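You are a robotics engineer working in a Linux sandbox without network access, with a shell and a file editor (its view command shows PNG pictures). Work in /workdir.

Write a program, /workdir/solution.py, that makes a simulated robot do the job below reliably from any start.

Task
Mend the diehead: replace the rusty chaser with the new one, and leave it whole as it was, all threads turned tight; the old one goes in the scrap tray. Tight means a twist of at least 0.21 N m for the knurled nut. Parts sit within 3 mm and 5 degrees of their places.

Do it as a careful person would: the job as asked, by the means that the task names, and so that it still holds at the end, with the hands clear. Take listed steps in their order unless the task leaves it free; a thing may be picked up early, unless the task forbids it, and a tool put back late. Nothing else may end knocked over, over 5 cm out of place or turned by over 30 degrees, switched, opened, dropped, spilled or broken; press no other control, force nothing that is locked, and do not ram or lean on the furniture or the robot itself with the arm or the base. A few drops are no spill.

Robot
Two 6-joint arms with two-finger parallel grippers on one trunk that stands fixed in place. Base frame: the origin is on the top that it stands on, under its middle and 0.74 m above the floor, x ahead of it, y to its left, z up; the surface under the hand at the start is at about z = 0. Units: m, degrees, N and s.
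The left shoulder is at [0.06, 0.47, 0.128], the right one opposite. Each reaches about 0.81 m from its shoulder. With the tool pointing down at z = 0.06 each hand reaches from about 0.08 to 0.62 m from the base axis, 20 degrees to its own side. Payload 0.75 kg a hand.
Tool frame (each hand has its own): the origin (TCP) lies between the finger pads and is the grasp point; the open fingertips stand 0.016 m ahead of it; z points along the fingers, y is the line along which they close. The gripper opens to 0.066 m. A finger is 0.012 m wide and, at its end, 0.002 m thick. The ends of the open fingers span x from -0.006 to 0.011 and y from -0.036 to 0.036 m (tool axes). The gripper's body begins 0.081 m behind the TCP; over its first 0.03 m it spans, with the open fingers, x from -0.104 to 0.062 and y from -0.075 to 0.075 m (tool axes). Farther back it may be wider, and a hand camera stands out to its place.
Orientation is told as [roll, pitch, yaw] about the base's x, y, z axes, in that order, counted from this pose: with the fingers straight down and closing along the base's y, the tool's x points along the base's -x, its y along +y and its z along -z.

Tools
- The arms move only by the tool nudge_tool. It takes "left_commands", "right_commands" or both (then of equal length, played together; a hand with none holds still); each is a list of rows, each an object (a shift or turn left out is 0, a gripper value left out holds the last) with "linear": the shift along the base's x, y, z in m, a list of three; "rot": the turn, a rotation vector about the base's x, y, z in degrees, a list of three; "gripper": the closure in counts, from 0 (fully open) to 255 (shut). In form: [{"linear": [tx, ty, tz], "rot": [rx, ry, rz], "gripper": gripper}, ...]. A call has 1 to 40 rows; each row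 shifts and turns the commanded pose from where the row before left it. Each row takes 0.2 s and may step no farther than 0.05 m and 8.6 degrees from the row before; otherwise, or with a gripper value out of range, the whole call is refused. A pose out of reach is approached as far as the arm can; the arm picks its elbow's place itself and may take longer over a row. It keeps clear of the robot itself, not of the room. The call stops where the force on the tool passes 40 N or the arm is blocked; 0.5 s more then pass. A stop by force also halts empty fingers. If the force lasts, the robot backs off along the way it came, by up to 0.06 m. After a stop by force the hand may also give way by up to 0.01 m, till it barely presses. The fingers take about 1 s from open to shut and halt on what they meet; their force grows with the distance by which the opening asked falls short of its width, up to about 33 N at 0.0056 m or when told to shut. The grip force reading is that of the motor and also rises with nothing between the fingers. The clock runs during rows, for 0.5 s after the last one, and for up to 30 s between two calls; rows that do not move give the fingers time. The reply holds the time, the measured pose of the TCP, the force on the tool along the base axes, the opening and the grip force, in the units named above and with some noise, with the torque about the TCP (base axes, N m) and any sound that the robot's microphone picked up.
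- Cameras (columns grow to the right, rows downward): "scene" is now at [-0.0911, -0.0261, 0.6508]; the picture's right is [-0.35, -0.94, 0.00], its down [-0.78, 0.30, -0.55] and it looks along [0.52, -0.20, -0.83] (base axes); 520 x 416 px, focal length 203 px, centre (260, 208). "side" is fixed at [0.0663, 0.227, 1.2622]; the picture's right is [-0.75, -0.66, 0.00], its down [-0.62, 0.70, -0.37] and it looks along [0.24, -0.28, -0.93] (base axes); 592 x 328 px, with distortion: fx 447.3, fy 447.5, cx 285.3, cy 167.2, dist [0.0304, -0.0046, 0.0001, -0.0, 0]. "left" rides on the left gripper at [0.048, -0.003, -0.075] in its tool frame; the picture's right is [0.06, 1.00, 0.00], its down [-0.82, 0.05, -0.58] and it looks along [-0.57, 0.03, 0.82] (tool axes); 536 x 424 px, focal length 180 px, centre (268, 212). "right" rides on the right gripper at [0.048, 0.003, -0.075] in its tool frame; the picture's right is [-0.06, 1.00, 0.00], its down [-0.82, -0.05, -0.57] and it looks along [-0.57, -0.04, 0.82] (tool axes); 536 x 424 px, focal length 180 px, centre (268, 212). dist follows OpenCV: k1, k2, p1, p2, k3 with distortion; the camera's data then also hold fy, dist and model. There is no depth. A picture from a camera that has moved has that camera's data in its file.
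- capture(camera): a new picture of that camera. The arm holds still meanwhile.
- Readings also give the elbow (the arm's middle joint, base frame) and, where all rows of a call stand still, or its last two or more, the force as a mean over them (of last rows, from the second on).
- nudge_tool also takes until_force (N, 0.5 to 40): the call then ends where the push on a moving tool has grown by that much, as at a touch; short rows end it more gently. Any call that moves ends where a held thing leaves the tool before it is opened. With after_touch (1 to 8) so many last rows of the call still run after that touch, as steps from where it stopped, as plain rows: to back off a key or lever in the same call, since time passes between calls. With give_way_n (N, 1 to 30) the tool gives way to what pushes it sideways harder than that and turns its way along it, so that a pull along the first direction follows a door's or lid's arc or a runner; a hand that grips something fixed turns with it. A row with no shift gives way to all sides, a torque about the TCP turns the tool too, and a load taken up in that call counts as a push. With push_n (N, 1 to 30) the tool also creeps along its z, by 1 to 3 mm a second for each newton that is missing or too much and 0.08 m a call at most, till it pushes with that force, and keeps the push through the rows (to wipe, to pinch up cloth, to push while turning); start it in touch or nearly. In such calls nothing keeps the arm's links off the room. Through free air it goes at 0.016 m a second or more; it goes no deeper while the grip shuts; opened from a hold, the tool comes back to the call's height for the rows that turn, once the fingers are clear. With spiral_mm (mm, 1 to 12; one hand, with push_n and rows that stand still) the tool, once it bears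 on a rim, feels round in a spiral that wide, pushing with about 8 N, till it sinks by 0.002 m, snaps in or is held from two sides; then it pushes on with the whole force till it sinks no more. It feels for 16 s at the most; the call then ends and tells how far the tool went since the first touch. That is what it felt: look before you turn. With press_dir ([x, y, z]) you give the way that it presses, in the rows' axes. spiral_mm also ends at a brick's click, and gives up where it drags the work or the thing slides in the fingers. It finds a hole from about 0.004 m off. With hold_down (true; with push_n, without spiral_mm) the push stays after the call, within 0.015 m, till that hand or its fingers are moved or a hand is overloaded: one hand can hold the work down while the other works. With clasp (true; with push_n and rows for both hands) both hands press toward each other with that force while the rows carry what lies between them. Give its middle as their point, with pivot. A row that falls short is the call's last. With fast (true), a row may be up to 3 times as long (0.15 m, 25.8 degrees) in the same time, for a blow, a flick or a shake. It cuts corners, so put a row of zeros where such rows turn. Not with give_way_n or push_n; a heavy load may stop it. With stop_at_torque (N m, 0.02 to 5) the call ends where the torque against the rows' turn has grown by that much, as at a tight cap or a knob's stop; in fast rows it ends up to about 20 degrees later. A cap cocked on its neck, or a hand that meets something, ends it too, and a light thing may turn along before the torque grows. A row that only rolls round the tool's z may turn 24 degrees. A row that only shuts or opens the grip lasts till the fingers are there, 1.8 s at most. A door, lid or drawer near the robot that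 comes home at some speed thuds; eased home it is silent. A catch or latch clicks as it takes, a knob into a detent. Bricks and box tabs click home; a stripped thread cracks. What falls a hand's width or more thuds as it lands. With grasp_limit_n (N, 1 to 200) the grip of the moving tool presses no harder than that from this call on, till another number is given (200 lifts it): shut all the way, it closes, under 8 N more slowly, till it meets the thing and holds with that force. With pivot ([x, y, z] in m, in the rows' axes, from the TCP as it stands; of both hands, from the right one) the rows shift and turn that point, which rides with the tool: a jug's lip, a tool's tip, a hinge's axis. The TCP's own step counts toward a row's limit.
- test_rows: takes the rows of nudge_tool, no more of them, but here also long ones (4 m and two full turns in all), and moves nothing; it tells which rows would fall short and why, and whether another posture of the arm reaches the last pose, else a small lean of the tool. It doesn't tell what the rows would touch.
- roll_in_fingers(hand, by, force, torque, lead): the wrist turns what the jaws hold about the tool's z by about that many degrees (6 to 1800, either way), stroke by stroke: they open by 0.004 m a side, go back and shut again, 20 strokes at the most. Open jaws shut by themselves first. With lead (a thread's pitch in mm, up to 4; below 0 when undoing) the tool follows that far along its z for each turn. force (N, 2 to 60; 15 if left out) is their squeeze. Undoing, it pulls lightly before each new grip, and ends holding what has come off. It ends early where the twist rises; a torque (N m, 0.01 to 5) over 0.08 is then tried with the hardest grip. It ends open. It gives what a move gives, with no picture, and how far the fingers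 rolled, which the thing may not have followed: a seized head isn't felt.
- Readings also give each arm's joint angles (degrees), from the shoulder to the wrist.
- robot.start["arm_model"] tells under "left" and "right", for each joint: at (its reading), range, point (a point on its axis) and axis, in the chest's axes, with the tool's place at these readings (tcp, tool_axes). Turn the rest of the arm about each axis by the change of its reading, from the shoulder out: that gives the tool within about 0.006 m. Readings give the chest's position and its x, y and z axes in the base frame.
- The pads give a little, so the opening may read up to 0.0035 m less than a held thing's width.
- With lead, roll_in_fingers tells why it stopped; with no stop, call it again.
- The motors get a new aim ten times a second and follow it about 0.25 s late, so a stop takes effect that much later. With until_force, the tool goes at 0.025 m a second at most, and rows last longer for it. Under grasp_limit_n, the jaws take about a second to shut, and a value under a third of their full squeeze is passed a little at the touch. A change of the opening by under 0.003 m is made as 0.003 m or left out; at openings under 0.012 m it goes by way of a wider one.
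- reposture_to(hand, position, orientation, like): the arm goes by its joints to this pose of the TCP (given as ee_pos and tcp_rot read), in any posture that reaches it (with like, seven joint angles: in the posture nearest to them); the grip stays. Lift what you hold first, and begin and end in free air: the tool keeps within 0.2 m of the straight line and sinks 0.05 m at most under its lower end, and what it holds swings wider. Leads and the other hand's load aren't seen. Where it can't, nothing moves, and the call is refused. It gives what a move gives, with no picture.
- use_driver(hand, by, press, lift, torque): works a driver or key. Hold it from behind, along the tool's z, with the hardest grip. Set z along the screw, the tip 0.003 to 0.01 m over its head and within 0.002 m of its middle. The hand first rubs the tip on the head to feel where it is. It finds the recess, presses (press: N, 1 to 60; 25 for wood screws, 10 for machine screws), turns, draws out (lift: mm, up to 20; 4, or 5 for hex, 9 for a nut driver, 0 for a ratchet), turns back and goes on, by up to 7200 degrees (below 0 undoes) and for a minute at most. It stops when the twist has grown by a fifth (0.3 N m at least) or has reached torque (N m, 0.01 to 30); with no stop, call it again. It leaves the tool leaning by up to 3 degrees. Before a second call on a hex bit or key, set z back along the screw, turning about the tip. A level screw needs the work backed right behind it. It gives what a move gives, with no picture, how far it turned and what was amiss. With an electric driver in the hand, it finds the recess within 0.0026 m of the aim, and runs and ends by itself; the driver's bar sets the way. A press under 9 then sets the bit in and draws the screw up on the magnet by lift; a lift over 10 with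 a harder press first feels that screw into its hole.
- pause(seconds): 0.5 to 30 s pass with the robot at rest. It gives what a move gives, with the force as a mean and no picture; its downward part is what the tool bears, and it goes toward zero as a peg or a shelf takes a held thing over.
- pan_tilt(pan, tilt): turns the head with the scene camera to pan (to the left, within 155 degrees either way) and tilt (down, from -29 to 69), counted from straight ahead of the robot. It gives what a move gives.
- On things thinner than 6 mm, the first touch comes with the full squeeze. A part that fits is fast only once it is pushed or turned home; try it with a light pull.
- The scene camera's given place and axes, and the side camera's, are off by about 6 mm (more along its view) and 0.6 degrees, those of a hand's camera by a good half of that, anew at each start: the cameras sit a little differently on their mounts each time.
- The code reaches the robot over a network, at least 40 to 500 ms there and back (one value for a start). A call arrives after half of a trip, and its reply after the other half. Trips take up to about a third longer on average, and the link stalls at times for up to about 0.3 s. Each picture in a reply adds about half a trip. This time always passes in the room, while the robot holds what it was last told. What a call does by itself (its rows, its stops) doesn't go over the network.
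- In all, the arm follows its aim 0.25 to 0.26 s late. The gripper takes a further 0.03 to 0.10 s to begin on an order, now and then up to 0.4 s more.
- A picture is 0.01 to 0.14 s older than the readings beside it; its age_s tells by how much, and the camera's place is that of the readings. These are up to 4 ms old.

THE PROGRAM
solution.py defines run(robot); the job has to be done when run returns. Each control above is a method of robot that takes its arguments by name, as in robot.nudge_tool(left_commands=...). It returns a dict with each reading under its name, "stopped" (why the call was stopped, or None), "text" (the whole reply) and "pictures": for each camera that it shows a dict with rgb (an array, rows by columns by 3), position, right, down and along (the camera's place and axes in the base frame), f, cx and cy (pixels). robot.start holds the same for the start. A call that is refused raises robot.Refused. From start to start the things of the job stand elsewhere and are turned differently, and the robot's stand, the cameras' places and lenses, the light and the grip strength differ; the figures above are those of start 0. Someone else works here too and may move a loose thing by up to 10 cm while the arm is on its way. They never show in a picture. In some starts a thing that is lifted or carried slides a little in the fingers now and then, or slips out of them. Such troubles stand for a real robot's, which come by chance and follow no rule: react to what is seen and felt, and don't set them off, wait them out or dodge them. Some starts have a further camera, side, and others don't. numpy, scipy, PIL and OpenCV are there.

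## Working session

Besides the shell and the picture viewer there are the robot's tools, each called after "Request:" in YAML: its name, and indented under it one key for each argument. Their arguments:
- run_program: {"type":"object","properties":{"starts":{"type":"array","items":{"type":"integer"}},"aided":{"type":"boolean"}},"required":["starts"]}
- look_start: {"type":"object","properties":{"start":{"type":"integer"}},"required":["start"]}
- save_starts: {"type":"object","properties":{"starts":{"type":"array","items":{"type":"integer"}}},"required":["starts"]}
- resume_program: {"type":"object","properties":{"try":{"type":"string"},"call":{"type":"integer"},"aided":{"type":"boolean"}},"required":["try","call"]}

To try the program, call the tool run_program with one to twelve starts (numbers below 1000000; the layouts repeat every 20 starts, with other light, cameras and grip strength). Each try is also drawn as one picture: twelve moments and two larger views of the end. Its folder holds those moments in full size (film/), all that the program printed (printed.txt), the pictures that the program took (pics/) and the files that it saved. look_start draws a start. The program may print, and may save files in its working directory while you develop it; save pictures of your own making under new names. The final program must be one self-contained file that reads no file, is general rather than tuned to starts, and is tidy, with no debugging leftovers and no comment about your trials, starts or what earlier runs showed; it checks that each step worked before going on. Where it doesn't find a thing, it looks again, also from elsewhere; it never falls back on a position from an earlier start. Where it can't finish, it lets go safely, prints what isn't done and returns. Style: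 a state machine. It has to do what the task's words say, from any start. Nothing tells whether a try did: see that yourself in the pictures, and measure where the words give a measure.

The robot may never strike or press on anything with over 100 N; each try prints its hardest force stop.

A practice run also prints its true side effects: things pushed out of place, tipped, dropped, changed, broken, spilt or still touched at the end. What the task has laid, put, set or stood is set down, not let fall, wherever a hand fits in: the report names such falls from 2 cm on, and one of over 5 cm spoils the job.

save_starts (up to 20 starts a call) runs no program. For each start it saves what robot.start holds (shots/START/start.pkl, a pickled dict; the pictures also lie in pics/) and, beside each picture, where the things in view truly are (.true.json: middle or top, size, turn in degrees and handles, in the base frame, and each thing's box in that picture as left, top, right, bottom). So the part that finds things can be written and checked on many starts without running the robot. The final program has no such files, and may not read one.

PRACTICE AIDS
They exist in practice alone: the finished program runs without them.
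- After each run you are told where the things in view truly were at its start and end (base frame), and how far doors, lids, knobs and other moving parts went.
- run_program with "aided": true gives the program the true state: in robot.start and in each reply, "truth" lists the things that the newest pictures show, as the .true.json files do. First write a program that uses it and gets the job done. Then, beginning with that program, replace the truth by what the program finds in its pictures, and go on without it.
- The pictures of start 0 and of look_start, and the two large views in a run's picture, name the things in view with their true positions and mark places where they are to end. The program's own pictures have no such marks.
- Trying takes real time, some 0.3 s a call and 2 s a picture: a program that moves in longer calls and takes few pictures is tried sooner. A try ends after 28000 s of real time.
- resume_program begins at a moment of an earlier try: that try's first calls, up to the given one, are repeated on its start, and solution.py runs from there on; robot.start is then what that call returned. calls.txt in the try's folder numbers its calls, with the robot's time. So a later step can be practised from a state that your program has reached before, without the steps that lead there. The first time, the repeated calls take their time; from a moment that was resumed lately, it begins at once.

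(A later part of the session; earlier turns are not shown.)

```bash
cd /workdir && cat src/a_geom.py src/b2_shapes.py src/dbg.py; cat resume.txt; cat t14.py; cat off.py
```

```text
"""Mend the die head: swap its rusty chaser for the new one and put it together again.

Each hand calibrates itself against the die head with its own camera. All poses are 4 x 4
matrices in the die head's frame (origin on the bench under its middle, the studs on the
y axis) unless said otherwise. Lengths are in metres, angles in radians.
"""

from collections import Counter
from contextlib import suppress
from itertools import product

import cv2
import numpy as np
from scipy.spatial.transform import Rotation

# ---------------------------------------------------------------- geometry

UP = np.array([0.0, 0.0, 1.0])
FINGERS_DOWN = np.diag([-1.0, 1.0, -1.0])


def frame(rot=None, pos=(0.0, 0.0, 0.0)):
    m = np.eye(4)
    if rot is not None:
        m[:3, :3] = rot
    m[:3, 3] = pos
    return m


def inverse(m):
    return frame(m[:3, :3].T, -m[:3, :3].T @ m[:3, 3])


def apply(m, points):
    return np.asarray(points, float) @ m[:3, :3].T + m[:3, 3]


def turn(vector):
    return cv2.Rodrigues(np.asarray(vector, float))[0]


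def turn_of(rot):
    return Rotation.from_matrix(rot).as_rotvec()


def nudged(m, twist):
    """The pose m, shifted by twist[:3] and turned about its own origin by twist[3:]."""
    return frame(turn(twist[3:]) @ m[:3, :3], m[:3, 3] + twist[:3])


def gap(a, b):
    """The twist that takes pose b to pose a."""
    return np.r_[a[:3, 3] - b[:3, 3], turn_of(a[:3, :3] @ b[:3, :3].T)]


def raised(m, dz):
    return frame(m[:3, :3], m[:3, 3] + dz * UP)


def upright(x, y, z=0.0, yaw=0.0):
    return frame(turn(UP * yaw), (x, y, z))


def pointing_down(x, y, z, yaw=0.0):
    return frame(turn(UP * yaw) @ FINGERS_DOWN, (x, y, z))


def yaw_of(m):
    return np.arctan2(-m[0, 1], m[1, 1])


def heading(vector):
    return np.arctan2(vector[1], vector[0])


def tilt_of(m):
    return np.arccos(np.clip(m[..., 2, 2], -1.0, 1.0))


def wrap(angle, period=2 * np.pi):
    return (angle + period / 2) % period - period / 2


def norm(v):
    return float(np.linalg.norm(v))


def ramp(x, low, high):
    return np.clip((x - low) / (high - low), 0.0, 1.0)


class Chain:
    """Nominal kinematics of one arm, in the base frame."""

    JOINTS = [0, 1, 3, 4, 5, 6]

    def __init__(self, start, side):
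        model = start["arm_model"][side]
        chest = frame(np.array(start["chest axes"], float).T, start["chest position"])
        self.at = np.radians(model["at"])[self.JOINTS]
        self.limits = np.radians(model["range"])[self.JOINTS]
        self.points = apply(chest, model["point"])[self.JOINTS]
        axes = np.array(model["axis"])[self.JOINTS] @ chest[:3, :3].T
        self.axes = axes / np.linalg.norm(axes, axis=1)[:, None]
        tool = Rotation.from_matrix(np.array(model["tool_axes"]).T).as_matrix()
        self.tool = chest @ frame(tool, model["tcp"])
        self.roll_sense = np.sign(self.axes[5] @ self.tool[:3, 2])

    def forward(self, q):
        """Tool pose and Jacobian at the joint angles q."""
        m, axes, points = np.eye(4), np.zeros((6, 3)), np.zeros((6, 3))
        for j in range(6):
            axes[j] = m[:3, :3] @ self.axes[j]
            points[j] = m[:3, :3] @ self.points[j] + m[:3, 3]
            rot = turn(self.axes[j] * (q[j] - self.at[j]))
            m = m @ frame(rot, self.points[j] - rot @ self.points[j])
        m = m @ self.tool
        return m, np.vstack([np.cross(axes, m[:3, 3] - points).T, axes.T])

    def guess(self, goal):
        """Joint angles with the elbow up that face a tool pose."""
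        swing = wrap(heading(goal[:3, 3] - self.points[0]) - heading(self.points[4] - self.points[0]))
        q = np.array([self.at[0] + swing * self.axes[0, 2], 0.4, 1.3, 0.0, 1.5, 0.0])
        q[5] = self.roll_sense * heading(self.forward(q)[0][:3, :3].T @ goal[:3, 0])
        return q

    def solve(self, goal, q=None):
        """Joint angles (near q, if given) for a tool pose, or None if there are none."""
        q = self.guess(goal) if q is None else np.array(q, float)
        for _ in range(25):
            m, jac = self.forward(q)
            error = gap(goal, m)
            if np.abs(error).max() < 1e-5:
                return q
            step = np.linalg.solve(jac.T @ jac + 1e-5 * np.eye(6), jac.T @ error)
            q += step * min(1.0, 0.4 / np.abs(step).max())
            q[2] = max(q[2], 0.25)
        return None

    def refine(self, pose, q):
        """Coarse joint readings, sharpened by the finer reading of the tool's pose."""
        m, jac = self.forward(q)
        weight = np.array([1e8] * 3 + [1e6] * 3)
        lhs = jac.T @ (weight[:, None] * jac) + 3e5 * np.eye(6)
        return q + np.linalg.solve(lhs, jac.T @ (weight * gap(pose, m)))



class Grip:
    """How a part is held: its width there, the opening to come with, the height held and the tool's headings."""

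    def __init__(self, width, opening, height, offset, yaws):
        self.width, self.opening, self.height, self.offset = width, opening, height, offset
        self.yaws = np.radians(yaws)

    def tool(self, yaw, lean=0.0, ahead=0.01):
        """The tool's pose in the part's frame, leaning about the held point, which lies ahead of the TCP."""
        leaning = pointing_down(0, 0, self.height, yaw) @ frame(turn((0, lean, 0)))
        return leaning @ frame(None, (-self.offset, 0, -ahead))


class Part:
    """A shape at a pose: in the die head's frame or, while a hand holds it, in the tool's.

    The first of its grips is the usual one; the others are for when it has fallen over.
    It starts to enter its seat at the height entry above it.
    """

    def __init__(self, name, shape, grips=(None,), seat=None, entry=0.0):
        self.name, self.shape, self.grips, self.grip = name, shape, grips, grips[0]
        self.seat, self.pose, self.seated, self.entry = seat, seat, seat is not None, entry
        self.hand = None
        self.lost = self.oriented = self.done = False
        self.shown = self.matched = 0

    @property
    def place(self):
        """Its pose in the die head's frame, held or not."""
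        return self.hand.pose @ self.pose if self.hand else self.pose

    @property
    def middle(self):
        return (self.place @ self.shape.middle)[:3, 3]

    @property
    def stands(self):
        """Whether it stands upright on the bench."""
        return np.abs(apply(self.pose, self.shape.points) - self.shape.points)[:, 2].max() < 0.004

    @property
    def near_seat(self):
        """Whether it is on its way straight into its seat, or in it."""
        return (self.seat is not None and tilt_of(self.place) < 0.12
                and norm(gap(self.place, self.seat)[:2]) < 0.004
                and -0.004 < self.place[2, 3] - self.seat[2, 3] < self.entry + 0.002)

    @property
    def recognised(self):
        """Whether most of its outline was found in the last picture."""
        return self.matched > max(0.45 * self.shown, 0.2 * len(self.shape.points))

    def turned_like(self, pose):
        """Of the upright poses that look the same as pose, the one that is turned most like the part."""
        change = wrap(yaw_of(pose) - yaw_of(self.pose), self.shape.period) if self.shape.period else 0.0
        return upright(*pose[:3, 3], yaw_of(self.pose) + change)


def chaser_shape(kind, side_depth, end_depth):
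    points, normals = oblong(0.018, 0.007, 0.03, 0.001)
    return Shape(kind, np.pi, [(points, normals, np.where(normals[:, 0] == 0, side_depth, end_depth))],
                 boxes=[((-0.008, -0.007, 0), (0.018, 0.007, 0.03)), ((-0.018, -0.007, 0.005), (0, 0.007, 0.03))],
                 rests=(0, 90, 180))


# A chaser's x axis points out of the die head, so its teeth are on its -x end.
SLOTS = [upright(0, 0, 0, np.radians(yaw)) @ upright(0.034, 0, 0.03) for yaw in (45, 135, 225, 315)]
STUD_TOP = 0.074

CHASER, RUSTY_CHASER = chaser_shape("steel", 0.0, np.nan), chaser_shape("rust", 0.03, 0.03)
BODY = Shape("blue", np.pi / 2, [(*oblong(0.0718, 0.0718, 0.0093, 0.005), 0.0093)],
             boxes=[((-0.0718, -0.0718, 0), (0.0718, 0.0718, 0.0093))], cylinders=[(0, 0, 0.057, 0.009, 0.046)],
             bore=0.021, slots=[(CHASER, slot) for slot in SLOTS])
STUDS = Shape("steel", np.pi, [(*ring(0.09, 0.0, 4), 0.0)],
              cylinders=[(0, y, 0.004, 0.046, STUD_TOP) for y in (0.045, -0.045)]
              + [(x, y, 0.008, 0.009, 0.016) for x, y in product((0.058, -0.058), repeat=2)])
COVER = Shape("red", np.pi, [(*ring(0.0581, 0.0051, 100), 0.0042), (*hole(0.0045, 0.0055, 16, 0, 0.045), 0.005),
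                             (*hole(0.0045, 0.0055, 16, 0, -0.045), 0.005)],
              cylinders=[(0, 0, 0.058, 0.0, 0.0055), (0, 0, 0.026, 0.0, 0.021)], bore=0.021)
GUIDE = Shape("brass", 0, [(*ring(0.025, 0.0277, 50), 0.0), (*hole(0.017, 0.0277, 36), 0.0)],
              cylinders=[(0, 0, 0.025, 0.018, 0.028), (0, 0, 0.02, 0.0, 0.028)], bore=0.017, rests=(0, 75, 180))
NUT = Shape("steel", 0, [(*ring(0.015, 0.04, 40), 0.0)],
            cylinders=[(0, 0, 0.0148, 0.027, 0.04), (0, 0, 0.008, 0.0, 0.04)],
            slots=[(STUDS, upright(0, -0.045, -0.066))], rests=(0, 76, 180))
TRAY = Shape("yellow", np.pi, [(*oblong(0.065, 0.05, 0.03, 0.005), 0.0)],
             boxes=[((x - 0.0015, -0.05, 0), (x + 0.0015, 0.05, 0.03)) for x in (0.0635, -0.0635)]
             + [((-0.065, y - 0.0015, 0), (0.065, y + 0.0015, 0.03)) for y in (0.0485, -0.0485)]
             + [((-0.065, -0.05, 0), (0.065, 0.05, 0.004))])
DIE_HEAD_HULL = np.vstack([ring(0.105, 0.0, 24)[0], ring(0.07, 0.11, 24)[0]])
GRIPPER_BODY = np.array(list(product(np.linspace(-0.11, 0.068, 16), np.linspace(-0.08, 0.08, 15), (-0.075, -0.11))))

WIDE_OPEN = 0.066
ALL_ROUND = range(0, 360, 30)
COVER_GRIPS = [Grip(0.052, WIDE_OPEN, 0.015, 0.001, (90, -90)), Grip(0.052, WIDE_OPEN, 0.015, 0.003, ALL_ROUND)]
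GUIDE_GRIPS = [Grip(0.05, WIDE_OPEN, 0.026, 0.001, (90, -90)), Grip(0.05, WIDE_OPEN, 0.022, 0.003, ALL_ROUND),
               Grip(0.04, 0.06, 0.007, 0.003, ALL_ROUND)]
NUT_GRIPS = [Grip(0.03, 0.048, 0.026, 0.0, ALL_ROUND), Grip(0.03, 0.046, 0.0335, 0.003, ALL_ROUND),
             Grip(0.016, 0.032, 0.012, 0.003, ALL_ROUND), Grip(0.016, 0.024, 0.009, 0.008, ALL_ROUND),
             Grip(0.016, 0.024, 0.009, -0.002, ALL_ROUND)]
CHASER_GRIPS = [Grip(0.014, 0.026, 0.025, 0.003, (180, 0)), Grip(0.014, 0.028, 0.018, 0.003, (180, 0)),
                Grip(0.036, 0.052, 0.018, 0.003, (90, -90))]

LEANS = (0.0, 0.12, -0.12, 0.24, -0.24, 0.36, -0.36, 0.5, -0.5)
SWINGS = (0.0, 1.2, 2.4, -1.2, -2.4)
STROKE = 5.0
TIGHT = 0.42
TRAY_FLOOR = 0.004
TRAY_ROOM = (0.06, 0.045, 0.028)
TRAY_PLACES = ((0, 0), (0.025, 0.012), (-0.025, 0.012), (0.025, -0.012), (-0.025, -0.012))

# How far a part may be from where it is thought to be: shifts, then turns.
FIXED = np.zeros(6)
ON_BENCH = np.array([0.005, 0.005, 0.0, 0.0, 0.0, 0.1])
ON_STUD = np.array([0.0, 0.0, 0.003, 0.0, 0.0, 0.0])
IN_SEAT = np.array([0.0005, 0.0005, 0.003, 0.03, 0.03, 0.02])
IN_HAND = np.array([0.0006, 0.0003, 0.003, 0.005, 0.06, 0.01])

# ---- development only
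import pickle, os, sys, time, traceback, builtins
np.set_printoptions(precision=4, suppress=True, linewidth=200)
LOG = open('dbg.txt', 'w')
NCALL = [0]
TRUTH = [None]
def say(*a):
    builtins.print(*a, file=LOG, flush=True)
def print(*a):
    say(f'!! [{NCALL[0]}]', *a); builtins.print(f'[{NCALL[0]}]', *a)
def mm(v): return (np.asarray(v) * 1000).round(1)
def brief(r, h):
    return f"t={r['t']} {h[0]} {r[h+'_ee_pos']} {r[h+'_tcp_rot']} F{r[h+'_contact_force']} M{r[h+'_moment']} w={r[h+'_width']} g={r[h+'_gripper_force']}"
class Spy:
    def __init__(s, robot):
        s.r = robot; s.start = robot.start; s.Refused = robot.Refused
    def __getattr__(s, name):
        def f(**kw):
            NCALL[0] += 1
            r = getattr(s.r, name)(**kw)
            if name == 'capture':
                TRUTH[0] = r.get('truth', None)
                return r
            h = kw.get('hand') or ('left' if 'left_commands' in kw else 'right')
            o = {k: v for k, v in kw.items() if not k.endswith('commands') and k != 'hand'}
            say(f'  [{NCALL[0]}]', name[:5], len(kw.get(h + '_commands', [])), o or '', brief(r, h))
            if r['stopped']: say(f'  STOP [{NCALL[0]}]', r['stopped'], r[h+'_contact_force'], r[h+'_moment'])
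            for l in r['text'].split('\n'):
                if l and not l.startswith(('t:', 'left_', 'right_', 'chest', 'head pan', 'stops so far', 'left joints allow', 'right joints allow', 'Stopped', 'stopped')): say('     >>', l[:200])
            return r
        return f
def draw(picture, parts, spreads, scale=2):
    im = cv2.resize(np.clip(picture.rgb[:, :, ::-1], 0, 255).astype(np.uint8), None, fx=scale, fy=scale, interpolation=cv2.INTER_CUBIC)
    for p in parts:
        pl = p.place
        pts = apply(pl, p.shape.edges(apply(inverse(pl), picture.pose[:3, 3]))[0])
        for u in picture.project(pts):
            if abs(u).max() < 2000: cv2.circle(im, tuple(np.round((u + .5) * scale - .5).astype(int)), 1, (255, 255, 0) if p not in spreads else (255, 0, 255), -1)
    return im
TRUE_NAME = {'cover': 'die head cover', 'left nut': 'knurled nut', 'right nut': 'knurled nut'}
def true_of(link, p):
    c = [(apply(inverse(link.origin), t['centre']), t) for t in TRUTH[0] or [] if 'centre' in t and t['name'] == TRUE_NAME.get(p.name, p.name)]
    if not c or not hasattr(link, 'true_origin'): return ''
    c = [(np.array(t['centre']) - link.true_origin, t) for _, t in c]
    mid = apply(p.place, (0, 0, p.shape.height / 2))
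    v, t = min(c, key=lambda c: norm(c[0] - mid))
    return f"| err {mm(mid - v).round(0)} Tyaw {t.get('yaw')} Ttilt {t.get('tilt')}"
_study = Hand.study
def study(self, picture, spreads, reach):
    parts = list(spreads)
    before = self.pose; pre = dict(state=self.state.copy(), cov=self.cov.copy(), parts=[(p.name, p.pose.copy(), spreads.get(p), bool(p.hand)) for p in parts])
    old = {p: p.pose for p in parts}
    _study(self, picture, spreads, reach); spreads = [p for p in spreads if spreads[p].any()]
    d = gap(self.pose, before)
    say(f'  [{NCALL[0]}] look {self.side[0]}', mm(self.pose[:3, 3]).round(0), 'd', mm(d[:3]), np.degrees(d[3:]).round(1), ' '.join(f'{p.name.replace(" ", "")[:5]}:{p.matched}/{p.shown}' for p in parts))
    for p in spreads:
        w = p.place; e = gap(p.pose, old[p])
        if p.hand: say('       held', p.name, 'slide', mm(e[:3]), np.degrees(e[3:]).round(1), true_of(self.link, p))
        else: say('       ', p.name, mm(w[:3, 3]), np.degrees(w[:2, 2]).round(1) if tilt_of(w) > 1e-3 else '', 'yaw %.1f' % np.degrees(yaw_of(w)), true_of(self.link, p))
    os.makedirs('dbg', exist_ok=True)
    cv2.imwrite(f'dbg/{NCALL[0]:04d}.jpg', draw(picture, parts, spreads), [cv2.IMWRITE_JPEG_QUALITY, 70])
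    pickle.dump(dict(pre, side=self.side, origin=self.link.origin, png=cv2.imencode('.jpg', np.clip(picture.rgb, 0, 255).astype(np.uint8), [cv2.IMWRITE_JPEG_QUALITY, 97, cv2.IMWRITE_JPEG_SAMPLING_FACTOR, cv2.IMWRITE_JPEG_SAMPLING_FACTOR_444])[1], f=picture.f, centre=picture.centre, pose=picture.pose, read_pose=picture.read_pose, q=picture.q, mount=picture.mount, tool=self.pose, width=self.read('width'), truth=TRUTH[0], post=self.state, postparts=[p.pose for p in parts]), open(f'dbg/{NCALL[0]:04d}.pkl', 'wb'))
Hand.study = study
_settle = Hand.settle
def settle(self, goal, *a, **k):
    n = NCALL[0]; _settle(self, goal, *a, **k); e = gap(self.pose, goal)
    say('  settle', NCALL[0] - n, mm(e[:3]), np.degrees(e[3:]).round(1))
Hand.settle = settle
DRIVES = []
_drive = Hand.drive
def drive(self, joints, **k):
    q0, a0 = self.q, self.aim.copy()
    try: return _drive(self, joints, **k)
    finally: DRIVES.append(dict(n=NCALL[0], side=self.side, q0=q0, a0=a0, joints=np.array(joints), q1=self.q, a1=self.aim.copy(), k=k, w=self.read('width'), g=self.read('gripper_force'), F=self.read('contact_force'), stopped=self.link.reading['stopped']))
Hand.drive = drive
_spin = Hand.spin
def spin(self, angle, **k):
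    a, r = self.pose, self.roll; out = _spin(self, angle, **k)
    say('  spin %.0f/%.0f' % (np.degrees(self.roll - r), np.degrees(angle)), 'drift', mm(self.pose[:3, 3] - a[:3, 3]), 'lean', np.degrees(self.pose[:2, 2]).round(1), 'twist %.2f' % self.twist)
    return out
Hand.spin = spin
def traced(cls, name, show):
    inner = getattr(cls, name)
    def f(self, *a, **k):
        out = inner(self, *a, **k)
        say(f'  * [{NCALL[0]}] {name}', show(self, out, *a, **k))
        return out
    setattr(cls, name, f)
def tip_at(self, out, tip, *a, **k): return str(mm(apply(self.pose, tip))) + str(np.degrees(self.pose[:2, 2]).round(1)) + str(self.read('contact_force'))
traced(Hand, 'dip', tip_at); traced(Hand, 'wiggle', tip_at)
traced(Bench, 'spot', lambda s, o, part, hands: f'{part.name} base {mm((s.link.origin @ o)[:2, 3])} yaw {np.degrees(yaw_of(o)):.0f}')
traced(Bench, 'hold', lambda s, o, part, hand, tool: f'{part.name} {hand.side} {mm(part.pose[:3, 3])} {np.degrees(part.pose[:2, 2]).round(1)} w={hand.read("width")} g={hand.read("gripper_force")} q={np.degrees(hand.q).round(0)}')
traced(Bench, 'sits', lambda s, o, hand, part: f'{part.name} {o}')
traced(Bench, 'confirm', lambda s, o, part: f'{part.name} {o} {mm(part.pose[:2, 3])}')
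traced(Bench, 'locate', lambda s, o, part: f'{part.name}')
traced(Job, 'greyness', lambda s, o, end: o)
def posed(s, part): return f'{part.name} mid {mm(part.middle).round(0)} tilt {np.degrees(tilt_of(part.place)):.0f} z {part.place[:3, 2].round(2)} x {part.place[:3, 0].round(2)} seated {part.seated} ' + true_of(s.link, part)
traced(Bench, 'examine', lambda s, o, part, possible: f'{o} ' + posed(s, part))
traced(Bench, 'seek', lambda s, o, part: posed(s, part))
traced(Bench, 'plan_rescue', lambda s, o, part: f'{o[0].side} grip {part.grips.index(o[1])} slant {180 - np.degrees(tilt_of(part.pose @ o[2])):.0f} -> place {mm(o[3][:3, 3]).round(0)} tilt {np.degrees(tilt_of(o[3])):.0f} slant {180 - np.degrees(tilt_of(o[3] @ o[2])):.0f}')
_find = Survey.find
def find(self, centre, radius, possible):
    t = time.process_time(); self.fits = []
    out = _find(self, centre, radius, possible)
    say(f'  * [{NCALL[0]}] survey {self.shape.kind} cpu {time.process_time() - t:.1f} n={len(out)}', *self.fits)
    return out
Survey.find = find
_refine = Survey.refine
def refine(self, spot):
    o = _refine(self, spot)
    self.fits.append(f'{mm((o[0] @ self.shape.middle)[:3, 3]).round(0)} t{np.degrees(tilt_of(o[0])):.0f} s{o[1]:.2f} f{o[2]:.2f} o{np.mean([p.sets_off(self.shape, o[0]) for p, _ in self.views]):.1f};')
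    return o
Survey.refine = refine
_locate = Bench.locate
def locate(self, part):
    if part.pose is not None and part is not self.tray:
        checkpoint((self, self.state_name), 'lost ' + part.name)
        ts = [t for t in TRUTH[0] or [] if t['name'] == TRUE_NAME.get(part.name, part.name)]
        print('LOST', part.name, 'last', mm(part.pose[:2, 3]).round(0), [(mm(np.array(t['centre']) - self.link.true_origin).round(0).tolist(), t['yaw'], t['tilt']) for t in ts])
    _locate(self, part)
Bench.locate = locate

# fault injection: the fingers are opened while a part is carried
STRESS = eval(open('/workdir/stress.txt').read()) if os.path.exists('/workdir/stress.txt') else {}
class Quit(Exception): pass
def maybe_drop(self, part, moment):
    plan = getattr(self, 'plan', None)
    if plan and plan[0][:3] == (self.state_name, part.name, moment):
        _, _, _, shift, rot = plan.pop(0)
        hand = part.hand
        hand.move(nudged(hand.pose, np.r_[shift, np.radians(rot)]), step=0.01)
        print('INJECTED drop of', part.name, mm(part.middle).round(0))
        hand.jaws(min(WIDE_OPEN, part.grip.opening + 0.01)); self.link.call('pause', seconds=1.0); hand.jaws(0.0)
        self.dropped = True
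_lift = Bench.lift
def lift(self, part, height):
    _lift(self, part, height); maybe_drop(self, part, 'lift')
    if not part.hand.grips(part.grip.width): self.look(part.hand)
Bench.lift = lift
_let_go = Bench.let_go
def let_go(self, part, pose):
    e = gap(part.place, pose); say('  * let_go', part.name, mm(e[:3]), np.degrees(e[3:]).round(1), part.hand.read('contact_force')); _let_go(self, part, pose)
Bench.let_go = let_go

class Keep(pickle.Pickler):
    def persistent_id(s, o):
        if isinstance(o, Spy): return 'robot'
        if isinstance(o, (type, Shape, Grip, list)):
            for k, v in globals().items():
                if v is o and (getattr(o, '__module__', None) == __name__ or k.endswith('_GRIPS')): return k
                if k.endswith('_GRIPS') and any(g is o for g in v): return f'{k}[{v.index(o)}]'

class Load(pickle.Unpickler):
    def persistent_load(s, k): return s.robot if k == 'robot' else eval(k, globals())
def checkpoint(obj, label=''):
    os.makedirs('ck', exist_ok=True)
    with open(f'ck/{NCALL[0]:04d}.pkl', 'wb') as f: Keep(f).dump((NCALL[0], obj))
    say(f'CK {NCALL[0]} {label}')
def restore(robot):
    if robot.start['t'] == 0: return None
    with open(open('/workdir/resume.txt').read().strip(), 'rb') as f:
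        u = Load(f); u.robot = robot; NCALL[0], obj = u.load()
    return obj
def stated(name):
    inner = getattr(Job, name)
    def f(self):
        self.state_name = name
        checkpoint((self, name), f'{name} t={self.link.reading["t"]} cpu={time.process_time():.0f}')
        if getattr(self, 'dropped', False) and not self.plan and STRESS.get('quit'): raise Quit('recovered')
        return inner(self)
    setattr(Job, name, f)
for _n in list(vars(Job)):
    if _n.startswith(('find_', 'calib', 'remove_', 'scrap_', 'fit_', 'withdraw', 'inspect')): stated(_n)
def run(robot):
    spy = Spy(robot)
    job, state = restore(spy) or (Job(spy), 'find_die_head')
    if robot.start['t'] == 0:
        for t in robot.start.get('truth') or []:
            if t['name'] == 'die head cover': job.link.true_origin = np.array([*t['centre'][:2], 0])
    key = round(robot.start['left_ee_pos'][0], 4) if robot.start['t'] == 0 else 'resume'
    say('key', key)
    if key in STRESS: job.plan = list(STRESS[key])
    try:
        out = job.work(state)
    except Quit as e:
        out = str(e)
    except Exception:
        out = 'CRASH ' + traceback.format_exc()[-900:]
    pickle.dump(DRIVES, open('drives.pkl', 'wb'))
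    print('END', out, 't=%.0f' % job.link.reading['t'], 'cpu=%.0f' % time.process_time())
/workdir/runs/018_start0/ck/0632.pkl
from off import *
import time
st=pickle.load(open('shots/17/start.pkl','rb'))
class R:
    start=st; Refused=Exception
    def capture(camera): return st
job=Job(R); job.link.origin=upright(.357,-.017); job.retire=lambda h:None
job.guide.pose=upright(0.289-.357,-0.165+.017); job.guide.seated=False; job.new.pose=upright(0.124,0.012,0,np.radians(-18)); job.tray.pose=upright(.439-.357,-.195+.017,0,np.radians(-81))
def lying(shape,c,tilt,head):
    p=frame(turn((0,0,np.radians(head)))@turn((0,np.radians(tilt),0)),c)@inverse(shape.middle)
    return p
def test(part,pose,label):
    part.lost=True; part.seated=False; keep=part.pose
    part.pose=pose if part.shape.period else pose@upright(0,0,0,heading(pose[2])); t=time.time()
    n=len(job.rescues(part,job.clutter(job.overview())))
    try:
        h,g,tool,place=job.plan_rescue(part)
        print(label,n,h.side,'grip',part.grips.index(g),'slant %.0f'%(180-np.degrees(tilt_of(part.pose@tool))),'tcp',((part.pose@tool)[:3,3]*1000).round(),'-> place',(place[:3,3]*1000).round(),'tilt %.0f slant %.0f'%(np.degrees(tilt_of(place)),180-np.degrees(tilt_of(place@tool))),'%.0fs'%(time.time()-t))
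    except Trouble as e: print(label,n,e,'%.0fs'%(time.time()-t))
    part.pose=keep
if __name__=='__main__':
    n=job.nuts[0]
    for c,t,h in (((.004,.004,.07),149,-133),((.006,.004,.069),152,-135),((-.002,.004,.07),148,-45),((-.004,.006,.068),153,-46)): test(n,lying(NUT,c,t,h),f'bore {t} {h}')
    test(n,lying(NUT,(-.1,.1,.02),180,0),'upside')
    for h in range(0,360,60): test(n,lying(NUT,(-.03,.11,.0125),76,h),f'lying {h}')
import pickle,glob,sys
from util import grid
exec(''.join(open(f'/workdir/src/{n}.py').read() for n in('a_geom','b_vision','b2_shapes','b3_search','c_hand','d_bench','e_job')))
np.set_printoptions(precision=2,suppress=True,linewidth=200)
SH={'die head':BODY,'cover':COVER,'pipe guide':GUIDE,'left nut':NUT,'right nut':NUT,'rusty chaser':RUSTY_CHASER,'new chaser':CHASER,'scrap tray':TRAY}
def load(run,n):
    f=n if isinstance(n,str) else f'/workdir/runs/{run}/dbg/{n:04d}.pkl'
    d=pickle.load(open(f,'rb'))
    p=Picture.__new__(Picture); p.rgb=cv2.imdecode(d['png'],1).astype(np.float32); p.f=d['f']; p.centre=d['centre']; p.pose=d['pose']; p.read_pose=d['read_pose']
    p.covered=np.zeros(p.rgb.shape[:2],bool); p.covered=Fingers(d['width']).shadow(p,d['tool'])
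    d['places']={a[0]:(d['tool']@b if a[3] else b) for a,b in zip(d['parts'],d['postparts'])}
    return p,d
def save(ims,cols): cv2.imwrite('/workdir/v/a.png',grid([np.clip(i[:,:,::-1],0,255).astype(np.uint8) for i in ims],cols))
```

Request:
run_program:
  starts: [104,105,106,108]

```text
start 104: the program ran to its end; ended at 1372 s after 677 calls; force stops 0; side effects: none; picture: runs/033_start104/film.png
truly, at the start (base frame, m): chaser middle [0.381, 0.009, 0.045], turned -45.0 degrees; new chaser middle [0.47, 0.111, 0.015], turned -10.0 degrees; die head cover middle [0.357, 0.033, 0.07], turned -90.0 degrees; pipe guide middle [0.357, 0.033, 0.077], turned -90.0 degrees; knurled nut middle [0.357, 0.078, 0.086], turned -90.0 degrees; knurled nut middle [0.357, -0.012, 0.086], turned -90.0 degrees; scrap tray top [0.226, -0.126, 0.004], turned -65.0 degrees; planet pin middle [0.25, 0.235, 0.036], turned -90.0 degrees; stop rod middle [0.424, 0.25, 0.059], turned -90.0 degrees; taper shank middle [0.337, 0.29, 0.047], turned -90.0 degrees; planet pin middle [0.25, 0.282, 0.036], turned -90.0 degrees; planet pin middle [0.25, 0.329, 0.036], turned -90.0 degrees; scrap tray middle [0.226, -0.126, 0.015], turned -65.0 degrees; sun gear spindle middle [0.424, 0.33, 0.058], turned -90.0 degrees; rod buffer middle [0.25, 0.382, 0.023], turned -90.0 degrees; blue banded die middle [0.27, -0.26, 0.011], turned -90.0 degrees
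truly, at the end (base frame, m): chaser middle [0.381, 0.009, 0.045], turned -45.0 degrees; new chaser middle [0.333, 0.057, 0.045], turned 135.0 degrees; die head cover middle [0.357, 0.033, 0.07], turned -90.0 degrees; pipe guide middle [0.357, 0.033, 0.077], turned -90.0 degrees; knurled nut middle [0.357, 0.078, 0.086], turned 175.0 degrees; knurled nut middle [0.357, -0.012, 0.086], turned 114.0 degrees; rusty chaser middle [0.228, -0.125, 0.019], turned 116.0 degrees; scrap tray top [0.226, -0.126, 0.004], turned -65.0 degrees; red ringed tap middle [0.272, -0.344, 0.054], turned -90.0 degrees; blue ringed tap middle [0.337, -0.344, 0.064], turned -90.0 degrees; planet pin middle [0.25, 0.329, 0.036], turned -90.0 degrees; rod buffer middle [0.25, 0.382, 0.023], turned -90.0 degrees; planet pin middle [0.25, 0.282, 0.036], turned -90.0 degrees; taper shank middle [0.337, 0.29, 0.047], turned -90.0 degrees; thrust collar middle [0.25, 0.438, 0.016], turned -90.0 degrees; planet pin middle [0.25, 0.235, 0.036], turned -90.0 degrees
Done: the new chaser is in, the die head is whole and the rusty chaser is in the scrap tray.

start 105: the program ran to its end; ended at 1353 s after 638 calls; force stops 0; side effects: none; picture: runs/033_start105/film.png
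truly, at the start (base frame, m): chaser middle [0.331, 0.009, 0.045], turned -45.0 degrees; chaser middle [0.331, 0.057, 0.045], turned 45.0 degrees; new chaser middle [0.202, 0.105, 0.015], turned -168.0 degrees; chaser middle [0.283, 0.009, 0.045], turned -135.0 degrees; die head cover middle [0.307, 0.033, 0.07], turned -90.0 degrees; pipe guide middle [0.307, 0.033, 0.077], turned -90.0 degrees; knurled nut middle [0.307, 0.078, 0.086], turned -90.0 degrees; knurled nut middle [0.307, -0.012, 0.086], turned -90.0 degrees; rusty chaser middle [0.283, 0.057, 0.045], turned 135.0 degrees; scrap tray top [0.318, -0.149, 0.004], turned -92.0 degrees; stop rod middle [0.374, 0.25, 0.059], turned -90.0 degrees; scrap tray middle [0.318, -0.149, 0.015], turned -92.0 degrees; taper shank middle [0.287, 0.29, 0.047], turned -90.0 degrees; planet pin middle [0.2, 0.235, 0.036], turned -90.0 degrees; green banded die middle [0.369, -0.26, 0.009], turned -90.0 degrees; red banded die middle [0.294, -0.26, 0.007], turned -90.0 degrees
truly, at the end (base frame, m): chaser middle [0.331, 0.009, 0.045], turned -45.0 degrees; chaser middle [0.331, 0.057, 0.045], turned 45.0 degrees; new chaser middle [0.283, 0.057, 0.045], turned 135.0 degrees; die head cover middle [0.307, 0.033, 0.07], turned -90.0 degrees; pipe guide middle [0.307, 0.033, 0.077], turned -91.0 degrees; knurled nut middle [0.307, 0.078, 0.086], turned 173.0 degrees; knurled nut middle [0.307, -0.012, 0.086], turned -32.0 degrees; rusty chaser middle [0.319, -0.148, 0.019], turned 179.0 degrees; scrap tray top [0.318, -0.149, 0.004], turned -92.0 degrees; blue ringed tap middle [0.287, -0.344, 0.064], turned -90.0 degrees; red ringed tap middle [0.222, -0.344, 0.054], turned -90.0 degrees; planet pin middle [0.2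, 0.329, 0.036], turned -90.0 degrees; taper shank middle [0.287, 0.29, 0.047], turned -90.0 degrees; rod buffer middle [0.2, 0.382, 0.023], turned -90.0 degrees; yellow ringed tap middle [0.352, -0.344, 0.049], turned -90.0 degrees; planet pin middle [0.2, 0.282, 0.036], turned -90.0 degrees
Done: the new chaser is in, the die head is whole and the rusty chaser is in the scrap tray.

start 106: the program ran to its end; ended at 1313 s after 608 calls; force stops 0; side effects: none; picture: runs/033_start106/film.png
truly, at the start (base frame, m): chaser middle [0.331, 0.009, 0.045], turned -45.0 degrees; chaser middle [0.331, 0.057, 0.045], turned 45.0 degrees; new chaser middle [0.344, -0.1, 0.015], turned -173.0 degrees; chaser middle [0.283, 0.009, 0.045], turned -135.0 degrees; die head cover middle [0.307, 0.033, 0.07], turned -90.0 degrees; pipe guide middle [0.307, 0.033, 0.077], turned -90.0 degrees; knurled nut middle [0.307, 0.078, 0.086], turned -90.0 degrees; knurled nut middle [0.307, -0.012, 0.086], turned -90.0 degrees; scrap tray top [0.214, -0.12, 0.004], turned -107.0 degrees; stop rod middle [0.374, 0.25, 0.059], turned -90.0 degrees; taper shank middle [0.287, 0.29, 0.047], turned -90.0 degrees; planet pin middle [0.2, 0.235, 0.036], turned -90.0 degrees; scrap tray middle [0.214, -0.12, 0.015], turned -107.0 degrees; sun gear spindle middle [0.374, 0.33, 0.058], turned -90.0 degrees; red banded die middle [0.294, -0.26, 0.007], turned -90.0 degrees; green banded die middle [0.369, -0.26, 0.009], turned -90.0 degrees
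truly, at the end (base frame, m): chaser middle [0.331, 0.009, 0.045], turned -45.0 degrees; new chaser middle [0.283, 0.057, 0.045], turned 135.0 degrees; die head cover middle [0.307, 0.033, 0.07], turned -90.0 degrees; pipe guide middle [0.307, 0.033, 0.077], turned -90.0 degrees; knurled nut middle [0.307, 0.078, 0.086], turned 172.0 degrees; knurled nut middle [0.307, -0.012, 0.086], turned -125.0 degrees; rusty chaser middle [0.216, -0.118, 0.019], turned 163.0 degrees; scrap tray top [0.214, -0.12, 0.004], turned -107.0 degrees; blue ringed tap middle [0.287, -0.344, 0.064], turned -90.0 degrees; red ringed tap middle [0.222, -0.344, 0.054], turned -90.0 degrees; taper shank middle [0.287, 0.29, 0.047], turned -90.0 degrees; planet pin middle [0.2, 0.329, 0.036], turned -90.0 degrees; yellow ringed tap middle [0.352, -0.344, 0.049], turned -90.0 degrees; sun gear spindle middle [0.374, 0.33, 0.058], turned -90.0 degrees; rod buffer middle [0.2, 0.382, 0.023], turned -90.0 degrees; planet pin middle [0.2, 0.282, 0.036], turned -90.0 degrees
Done: the new chaser is in, the die head is whole and the rusty chaser is in the scrap tray.

start 108: the program ran to its end; ended at 1310 s after 658 calls; force stops 0; side effects: none; picture: runs/033_start108/film.png
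truly, at the start (base frame, m): chaser middle [0.331, 0.009, 0.045], turned -45.0 degrees; chaser middle [0.331, 0.057, 0.045], turned 45.0 degrees; new chaser middle [0.335, 0.116, 0.015], turned -10.0 degrees; die head cover middle [0.307, 0.033, 0.07], turned -90.0 degrees; pipe guide middle [0.307, 0.033, 0.077], turned -90.0 degrees; knurled nut middle [0.307, 0.078, 0.086], turned -90.0 degrees; knurled nut middle [0.307, -0.012, 0.086], turned -90.0 degrees; scrap tray top [0.365, -0.126, 0.004], turned 15.0 degrees; stop rod middle [0.374, 0.25, 0.059], turned -90.0 degrees; taper shank middle [0.287, 0.29, 0.047], turned -90.0 degrees; planet pin middle [0.2, 0.235, 0.036], turned -90.0 degrees; sun gear spindle middle [0.374, 0.33, 0.058], turned -90.0 degrees; planet pin middle [0.2, 0.282, 0.036], turned -90.0 degrees; planet pin middle [0.2, 0.329, 0.036], turned -90.0 degrees; scrap tray middle [0.365, -0.126, 0.015], turned 15.0 degrees; rod buffer middle [0.2, 0.382, 0.023], turned -90.0 degrees
truly, at the end (base frame, m): chaser middle [0.331, 0.009, 0.045], turned -45.0 degrees; new chaser middle [0.283, 0.057, 0.045], turned 135.0 degrees; die head cover middle [0.307, 0.033, 0.07], turned -90.0 degrees; pipe guide middle [0.307, 0.033, 0.077], turned -90.0 degrees; knurled nut middle [0.307, 0.078, 0.086], turned 170.0 degrees; knurled nut middle [0.307, -0.012, 0.086], turned 109.0 degrees; rusty chaser middle [0.364, -0.125, 0.019], turned 16.0 degrees; scrap tray top [0.365, -0.125, 0.004], turned 15.0 degrees; blue ringed tap middle [0.287, -0.344, 0.064], turned -90.0 degrees; red ringed tap middle [0.222, -0.344, 0.054], turned -90.0 degrees; planet pin middle [0.2, 0.329, 0.036], turned -90.0 degrees; taper shank middle [0.287, 0.29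, 0.047], turned -90.0 degrees; yellow ringed tap middle [0.352, -0.344, 0.049], turned -90.0 degrees; planet pin middle [0.2, 0.282, 0.036], turned -90.0 degrees; rod buffer middle [0.2, 0.382, 0.023], turned -90.0 degrees; sun gear spindle middle [0.374, 0.33, 0.058], turned -90.0 degrees
Done: the new chaser is in, the die head is whole and the rusty chaser is in the scrap tray.
```

View /workdir/runs/033_start104/film.png

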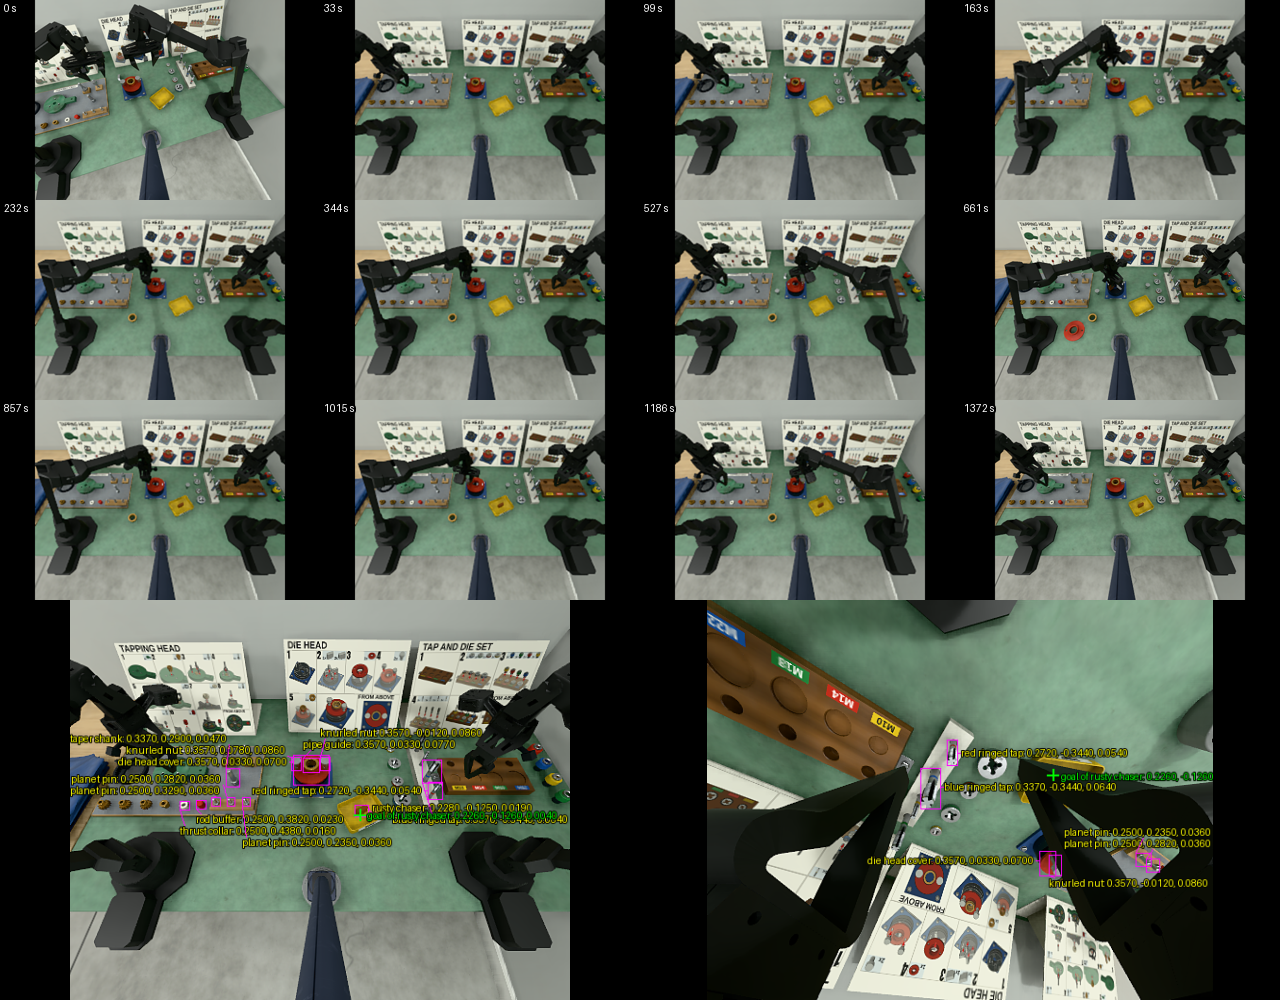

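```bash
cd /workdir && cp solution.py solution_baseline_033.py && cp -r src src_v2 && grep -n "plan_rescue\|LOST\|!!\|examine" runs/027_start2/dbg.txt | cut -c1-220
```

```text
463:!! [320] INJECTED drop of new chaser [-155.   88.   66.]
469:!! [326] fit_new_chaser: the new chaser has left the fingers
471:!! [326] LOST new chaser last [-158.   80.] [([-121.0, 9.0, 7.0], -91.0, 90)]
505:  * [357] examine True new chaser mid [-122.    9.    8.] tilt 91 z [ 1.    0.04 -0.02] x [ 0.04 -1.   -0.01] seated False | err [-1.  0.  1.] Tyaw -91.0 Ttilt 90
509:  * [360] plan_rescue left grip 2 slant 1 -> place [-296.  187.    7.] tilt 90 slant 0
567:  * [410] examine True new chaser mid [-281.  179.    7.] tilt 89 z [ 0.83 -0.56  0.01] x [-0.56 -0.83  0.  ] seated False | err [ 1. -0.  0.] Tyaw -120.0 Ttilt 90
570:  * [412] plan_rescue left grip 2 slant 53 -> place [-111.  115.    0.] tilt 0 slant 36
624:  * [455] examine True new chaser mid [-110.  115.   15.] tilt 0 z [0. 0. 1.] x [ 0.86 -0.51  0.  ] seated False | err [1. 0. 0.] Tyaw -30.0 Ttilt 0
726:!! [522] fit_nuts: the left nut isn't where it was
728:!! [522] LOST left nut last [-209.  178.] [([-182.0, 244.0, 13.0], -18.0, 76), ([-191.0, -141.0, 20.0], 35.0, 0)]
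753:  * [544] examine True left nut mid [-184.  245.   13.] tilt 76 z [0.36 0.9  0.24] x [-0.09 -0.22  0.97] seated False | err [-2.  1. -0.] Tyaw -18.0 Ttilt 76
757:  * [547] plan_rescue left grip 1 slant 2 -> place [-280.  189.    8.] tilt 76 slant 2
805:  * [587] examine True left nut mid [-264.  179.   13.] tilt 77 z [ 0.82 -0.53  0.23] x [-0.19  0.12  0.97] seated False | err [-1.  1. -0.] Tyaw -116.0 Ttilt 75
808:  * [589] plan_rescue left grip 1 slant 7 -> place [-324.  179.    8.] tilt 76 slant 8
856:  * [629] examine True left nut mid [-342.  187.   12.] tilt 76 z [-0.97  0.08  0.25] x [ 0.24 -0.02  0.97] seated False | err [-0.  1.  0.] Tyaw 98.0 Ttilt 76
860:  * [632] plan_rescue left grip 1 slant 8 -> place [-282.  243.    8.] tilt 76 slant 8
908:  * [672] examine True left nut mid [-262.  243.   12.] tilt 76 z [0.97 0.02 0.25] x [-0.25 -0.01  0.97] seated False | err [0. 1. 0.] Tyaw -76.0 Ttilt 76
912:  * [675] plan_rescue left grip 1 slant 2 -> place [-282.  171.    8.] tilt 76 slant 2
962:  * [717] examine True left nut mid [-263.  170.   12.] tilt 76 z [0.97 0.03 0.24] x [-0.24 -0.01  0.97] seated False | err [-1.  0.  0.] Tyaw -76.0 Ttilt 76
965:  * [719] plan_rescue left grip 1 slant 2 -> place [-286.  251.    8.] tilt 76 slant 2
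1018:  * [764] examine True left nut mid [-267.  251.   13.] tilt 76 z [ 0.97 -0.06  0.24] x [-0.24  0.02  0.97] seated False | err [-1.  2.  1.] Tyaw -77.0 Ttilt 76
1022:  * [767] plan_rescue left grip 1 slant 2 -> place [-284.  185.    8.] tilt 76 slant 2
1046:!! [785] fit_nuts: the left nut can't be stood up
1048:!! [785] LOST left nut last [-283.  183.] [([-267.0, 174.0, 52.0], -104.0, 76), ([-191.0, -141.0, 20.0], 35.0, 0)]
1072:  * [806] examine True left nut mid [-266.  174.   13.] tilt 76 z [ 0.9  -0.37  0.24] x [-0.23  0.09  0.97] seated False | err [-0.  1.  1.] Tyaw -105.0 Ttilt 76
1075:  * [808] plan_rescue left grip 1 slant 2 -> place [-282.  259.    8.] tilt 76 slant 2
1124:  * [849] examine True left nut mid [-264.  260.   12.] tilt 76 z [0.97 0.03 0.24] x [-0.24 -0.01  0.97] seated False | err [0. 1. 0.] Tyaw -80.0 Ttilt 76
1128:  * [852] plan_rescue left grip 1 slant 2 -> place [-284.  189.    8.] tilt 76 slant 2
1180:  * [896] examine True left nut mid [-265.  183.   12.] tilt 76 z [ 0.86 -0.45  0.24] x [-0.22  0.11  0.97] seated False | err [-1. -0. -0.] Tyaw -111.0 Ttilt 76
1183:  * [898] plan_rescue left grip 2 slant 2 -> place [-263.  248.    8.] tilt 76 slant 2
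1237:  * [944] examine True left nut mid [-264.  266.   13.] tilt 76 z [-0.05  0.97  0.24] x [ 0.01 -0.24  0.97] seated False | err [-2. -0.  1.] Tyaw 6.0 Ttilt 76
1241:  * [947] plan_rescue left grip 1 slant 8 -> place [-284.  189.    8.] tilt 76 slant 8
1291:  * [989] examine True left nut mid [-267.  177.   12.] tilt 76 z [ 0.8  -0.55  0.25] x [-0.2   0.14  0.97] seated False | err [-2. -0.  0.] Tyaw -115.0 Ttilt 76
1295:  * [992] plan_rescue left grip 1 slant 28 -> place [-211.  251.    0.] tilt 0 slant 48
1352:  * [1038] examine True left nut mid [-210.  250.   20.] tilt 0 z [0. 0. 1.] x [ 0.4  -0.92  0.  ] seated False | err [0. 1. 0.] Tyaw -65.0 Ttilt 0
1790:!! [1317] Done: the new chaser is in, the die head is whole and the rusty chaser is in the scrap tray.
1791:!! [1317] END None t=3498 cpu=772
```

```bash
cd /workdir && ls runs/027_start2/ck runs/027_start2/pics | grep -i "scene\|pkl" | tr '\n' ' '; cat runs/027_start2/pics/776_scene.json 2>/dev/null | head -30; sed -n 1,60p src/b_vision.py
```

```text
0000.pkl 0005.pkl 0051.pkl 0074.pkl 0249.pkl 0271.pkl 0274.pkl 0296.pkl 0307.pkl 0326.pkl 0455.pkl 0464.pkl 0489.pkl 0517.pkl 0522.pkl 0785.pkl 1038.pkl 1277.pkl 1304.pkl 1316.pkl 000_scene.json 000_scene.png 005_scene.json 005_scene.png 006_scene.json 006_scene.png 083_scene.json 083_scene.png 1009_scene.json 1009_scene.png 1054_scene.json 1054_scene.png 191_scene.json 191_scene.png 280_scene.json 280_scene.png 303_scene.json 303_scene.png 406_scene.json 406_scene.png 460_scene.json 460_scene.png 600_scene.json 600_scene.png 643_scene.json 643_scene.png 687_scene.json 687_scene.png 731_scene.json 731_scene.png 776_scene.json 776_scene.png 825_scene.json 825_scene.png 867_scene.json 867_scene.png 912_scene.json 912_scene.png 959_scene.json 959_scene.png {"position":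 [-0.0905, 0.0, 0.6465], "right": [0.0011, -1.0, 0.0], "down": [-0.8663, -0.001, -0.4996], "along": [0.4996, 0.0006, -0.8663], "f": 251.9, "cx": 260.0, "cy": 208.0, "age_s": 0.033}
# ---------------------------------------------------------------- pictures

MAT_COLOUR = np.array([95.0, 130.0, 103.0])


def likeness(kind, rgb):
    """How much (0 to 1) balanced colours look like a material."""
    r, g, b = rgb[..., 0], rgb[..., 1], rgb[..., 2]
    total = r + g + b + 20
    green, blue = g / (r + 1), b / (r + 1)
    if kind == "red":
        return ramp((r - 1.55 * g) / total, -0.03, 0.06) * ramp(r, 25, 45)
    if kind == "blue":
        return ramp((b - np.maximum(g, r)) / total, 0.02, 0.08)
    if kind == "brass":
        return (ramp((g - b) / total, 0.05, 0.1) * ramp((r - g) / total, 0.0, 0.04)
                * ramp(green, 0.45, 0.6) * ramp(total, 95, 135))
    if kind == "rust":
        return ramp(-green, -0.82, -0.7) * ramp(green - blue, 0.06, 0.14) * ramp(r, 35, 55)
    if kind == "yellow":
        return ramp(green - blue, 0.3, 0.45) * ramp(-green, -1.15, -1.02) * ramp(r, 35, 60)
    if kind == "steel":
        return ramp(-(abs(r - g) + abs(g - b)) / total, -0.09, -0.045) * ramp(total, 100, 160)
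    if kind == "mat":
        hue = np.hypot(r / (g + 1) - MAT_COLOUR[0] / MAT_COLOUR[1], b / (g + 1) - MAT_COLOUR[2] / MAT_COLOUR[1])
        return ramp(-hue, -0.2, -0.12) * ramp(g, 35, 55)
    return ramp(-total, -130, -80)


def backdrop(kind, rgb):
    """How much colours look like what a part of that material may be seen against."""
    return np.max([likeness(other, rgb) for other in {"mat", "red", "blue", "yellow", "dark"} - {kind}], axis=0)


def sample(image, pixels):
    pixels = pixels.astype(np.float32)
    return cv2.remap(image, pixels[..., 0], pixels[..., 1], cv2.INTER_LINEAR, borderMode=cv2.BORDER_REPLICATE)


class Picture:
    """A camera picture whose colours are balanced on the green bench mat."""

    def __init__(self, shot):
        rgb = shot["rgb"].astype(np.float32)
        r, g, b = rgb[::3, ::3].reshape(-1, 3).T
        mat = (g > 1.12 * r) & (g > 1.03 * b) & (g > 40) & (r > 0.5 * g) & (b > 0.5 * g)
        if mat.sum() > 200:
            rgb *= (MAT_COLOUR / [np.median(c[mat]) for c in (r, g, b)]).astype(np.float32)
        self.rgb = rgb
        self.f = shot["f"]
        self.centre = np.array([shot["cx"], shot["cy"]]) - 0.5
        axes = np.array([shot["right"], shot["down"], shot["along"]]).T
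        self.read_pose = frame(Rotation.from_matrix(axes).as_matrix(), shot["position"])
        self.pose = self.read_pose
        self.covered = np.zeros(rgb.shape[:2], bool)

    def project(self, points):
        local = (np.asarray(points) - self.pose[:3, 3]) @ self.pose[:3, :3]
        return self.f * local[..., :2] / np.maximum(local[..., 2:], 1e-3) + self.centre
```

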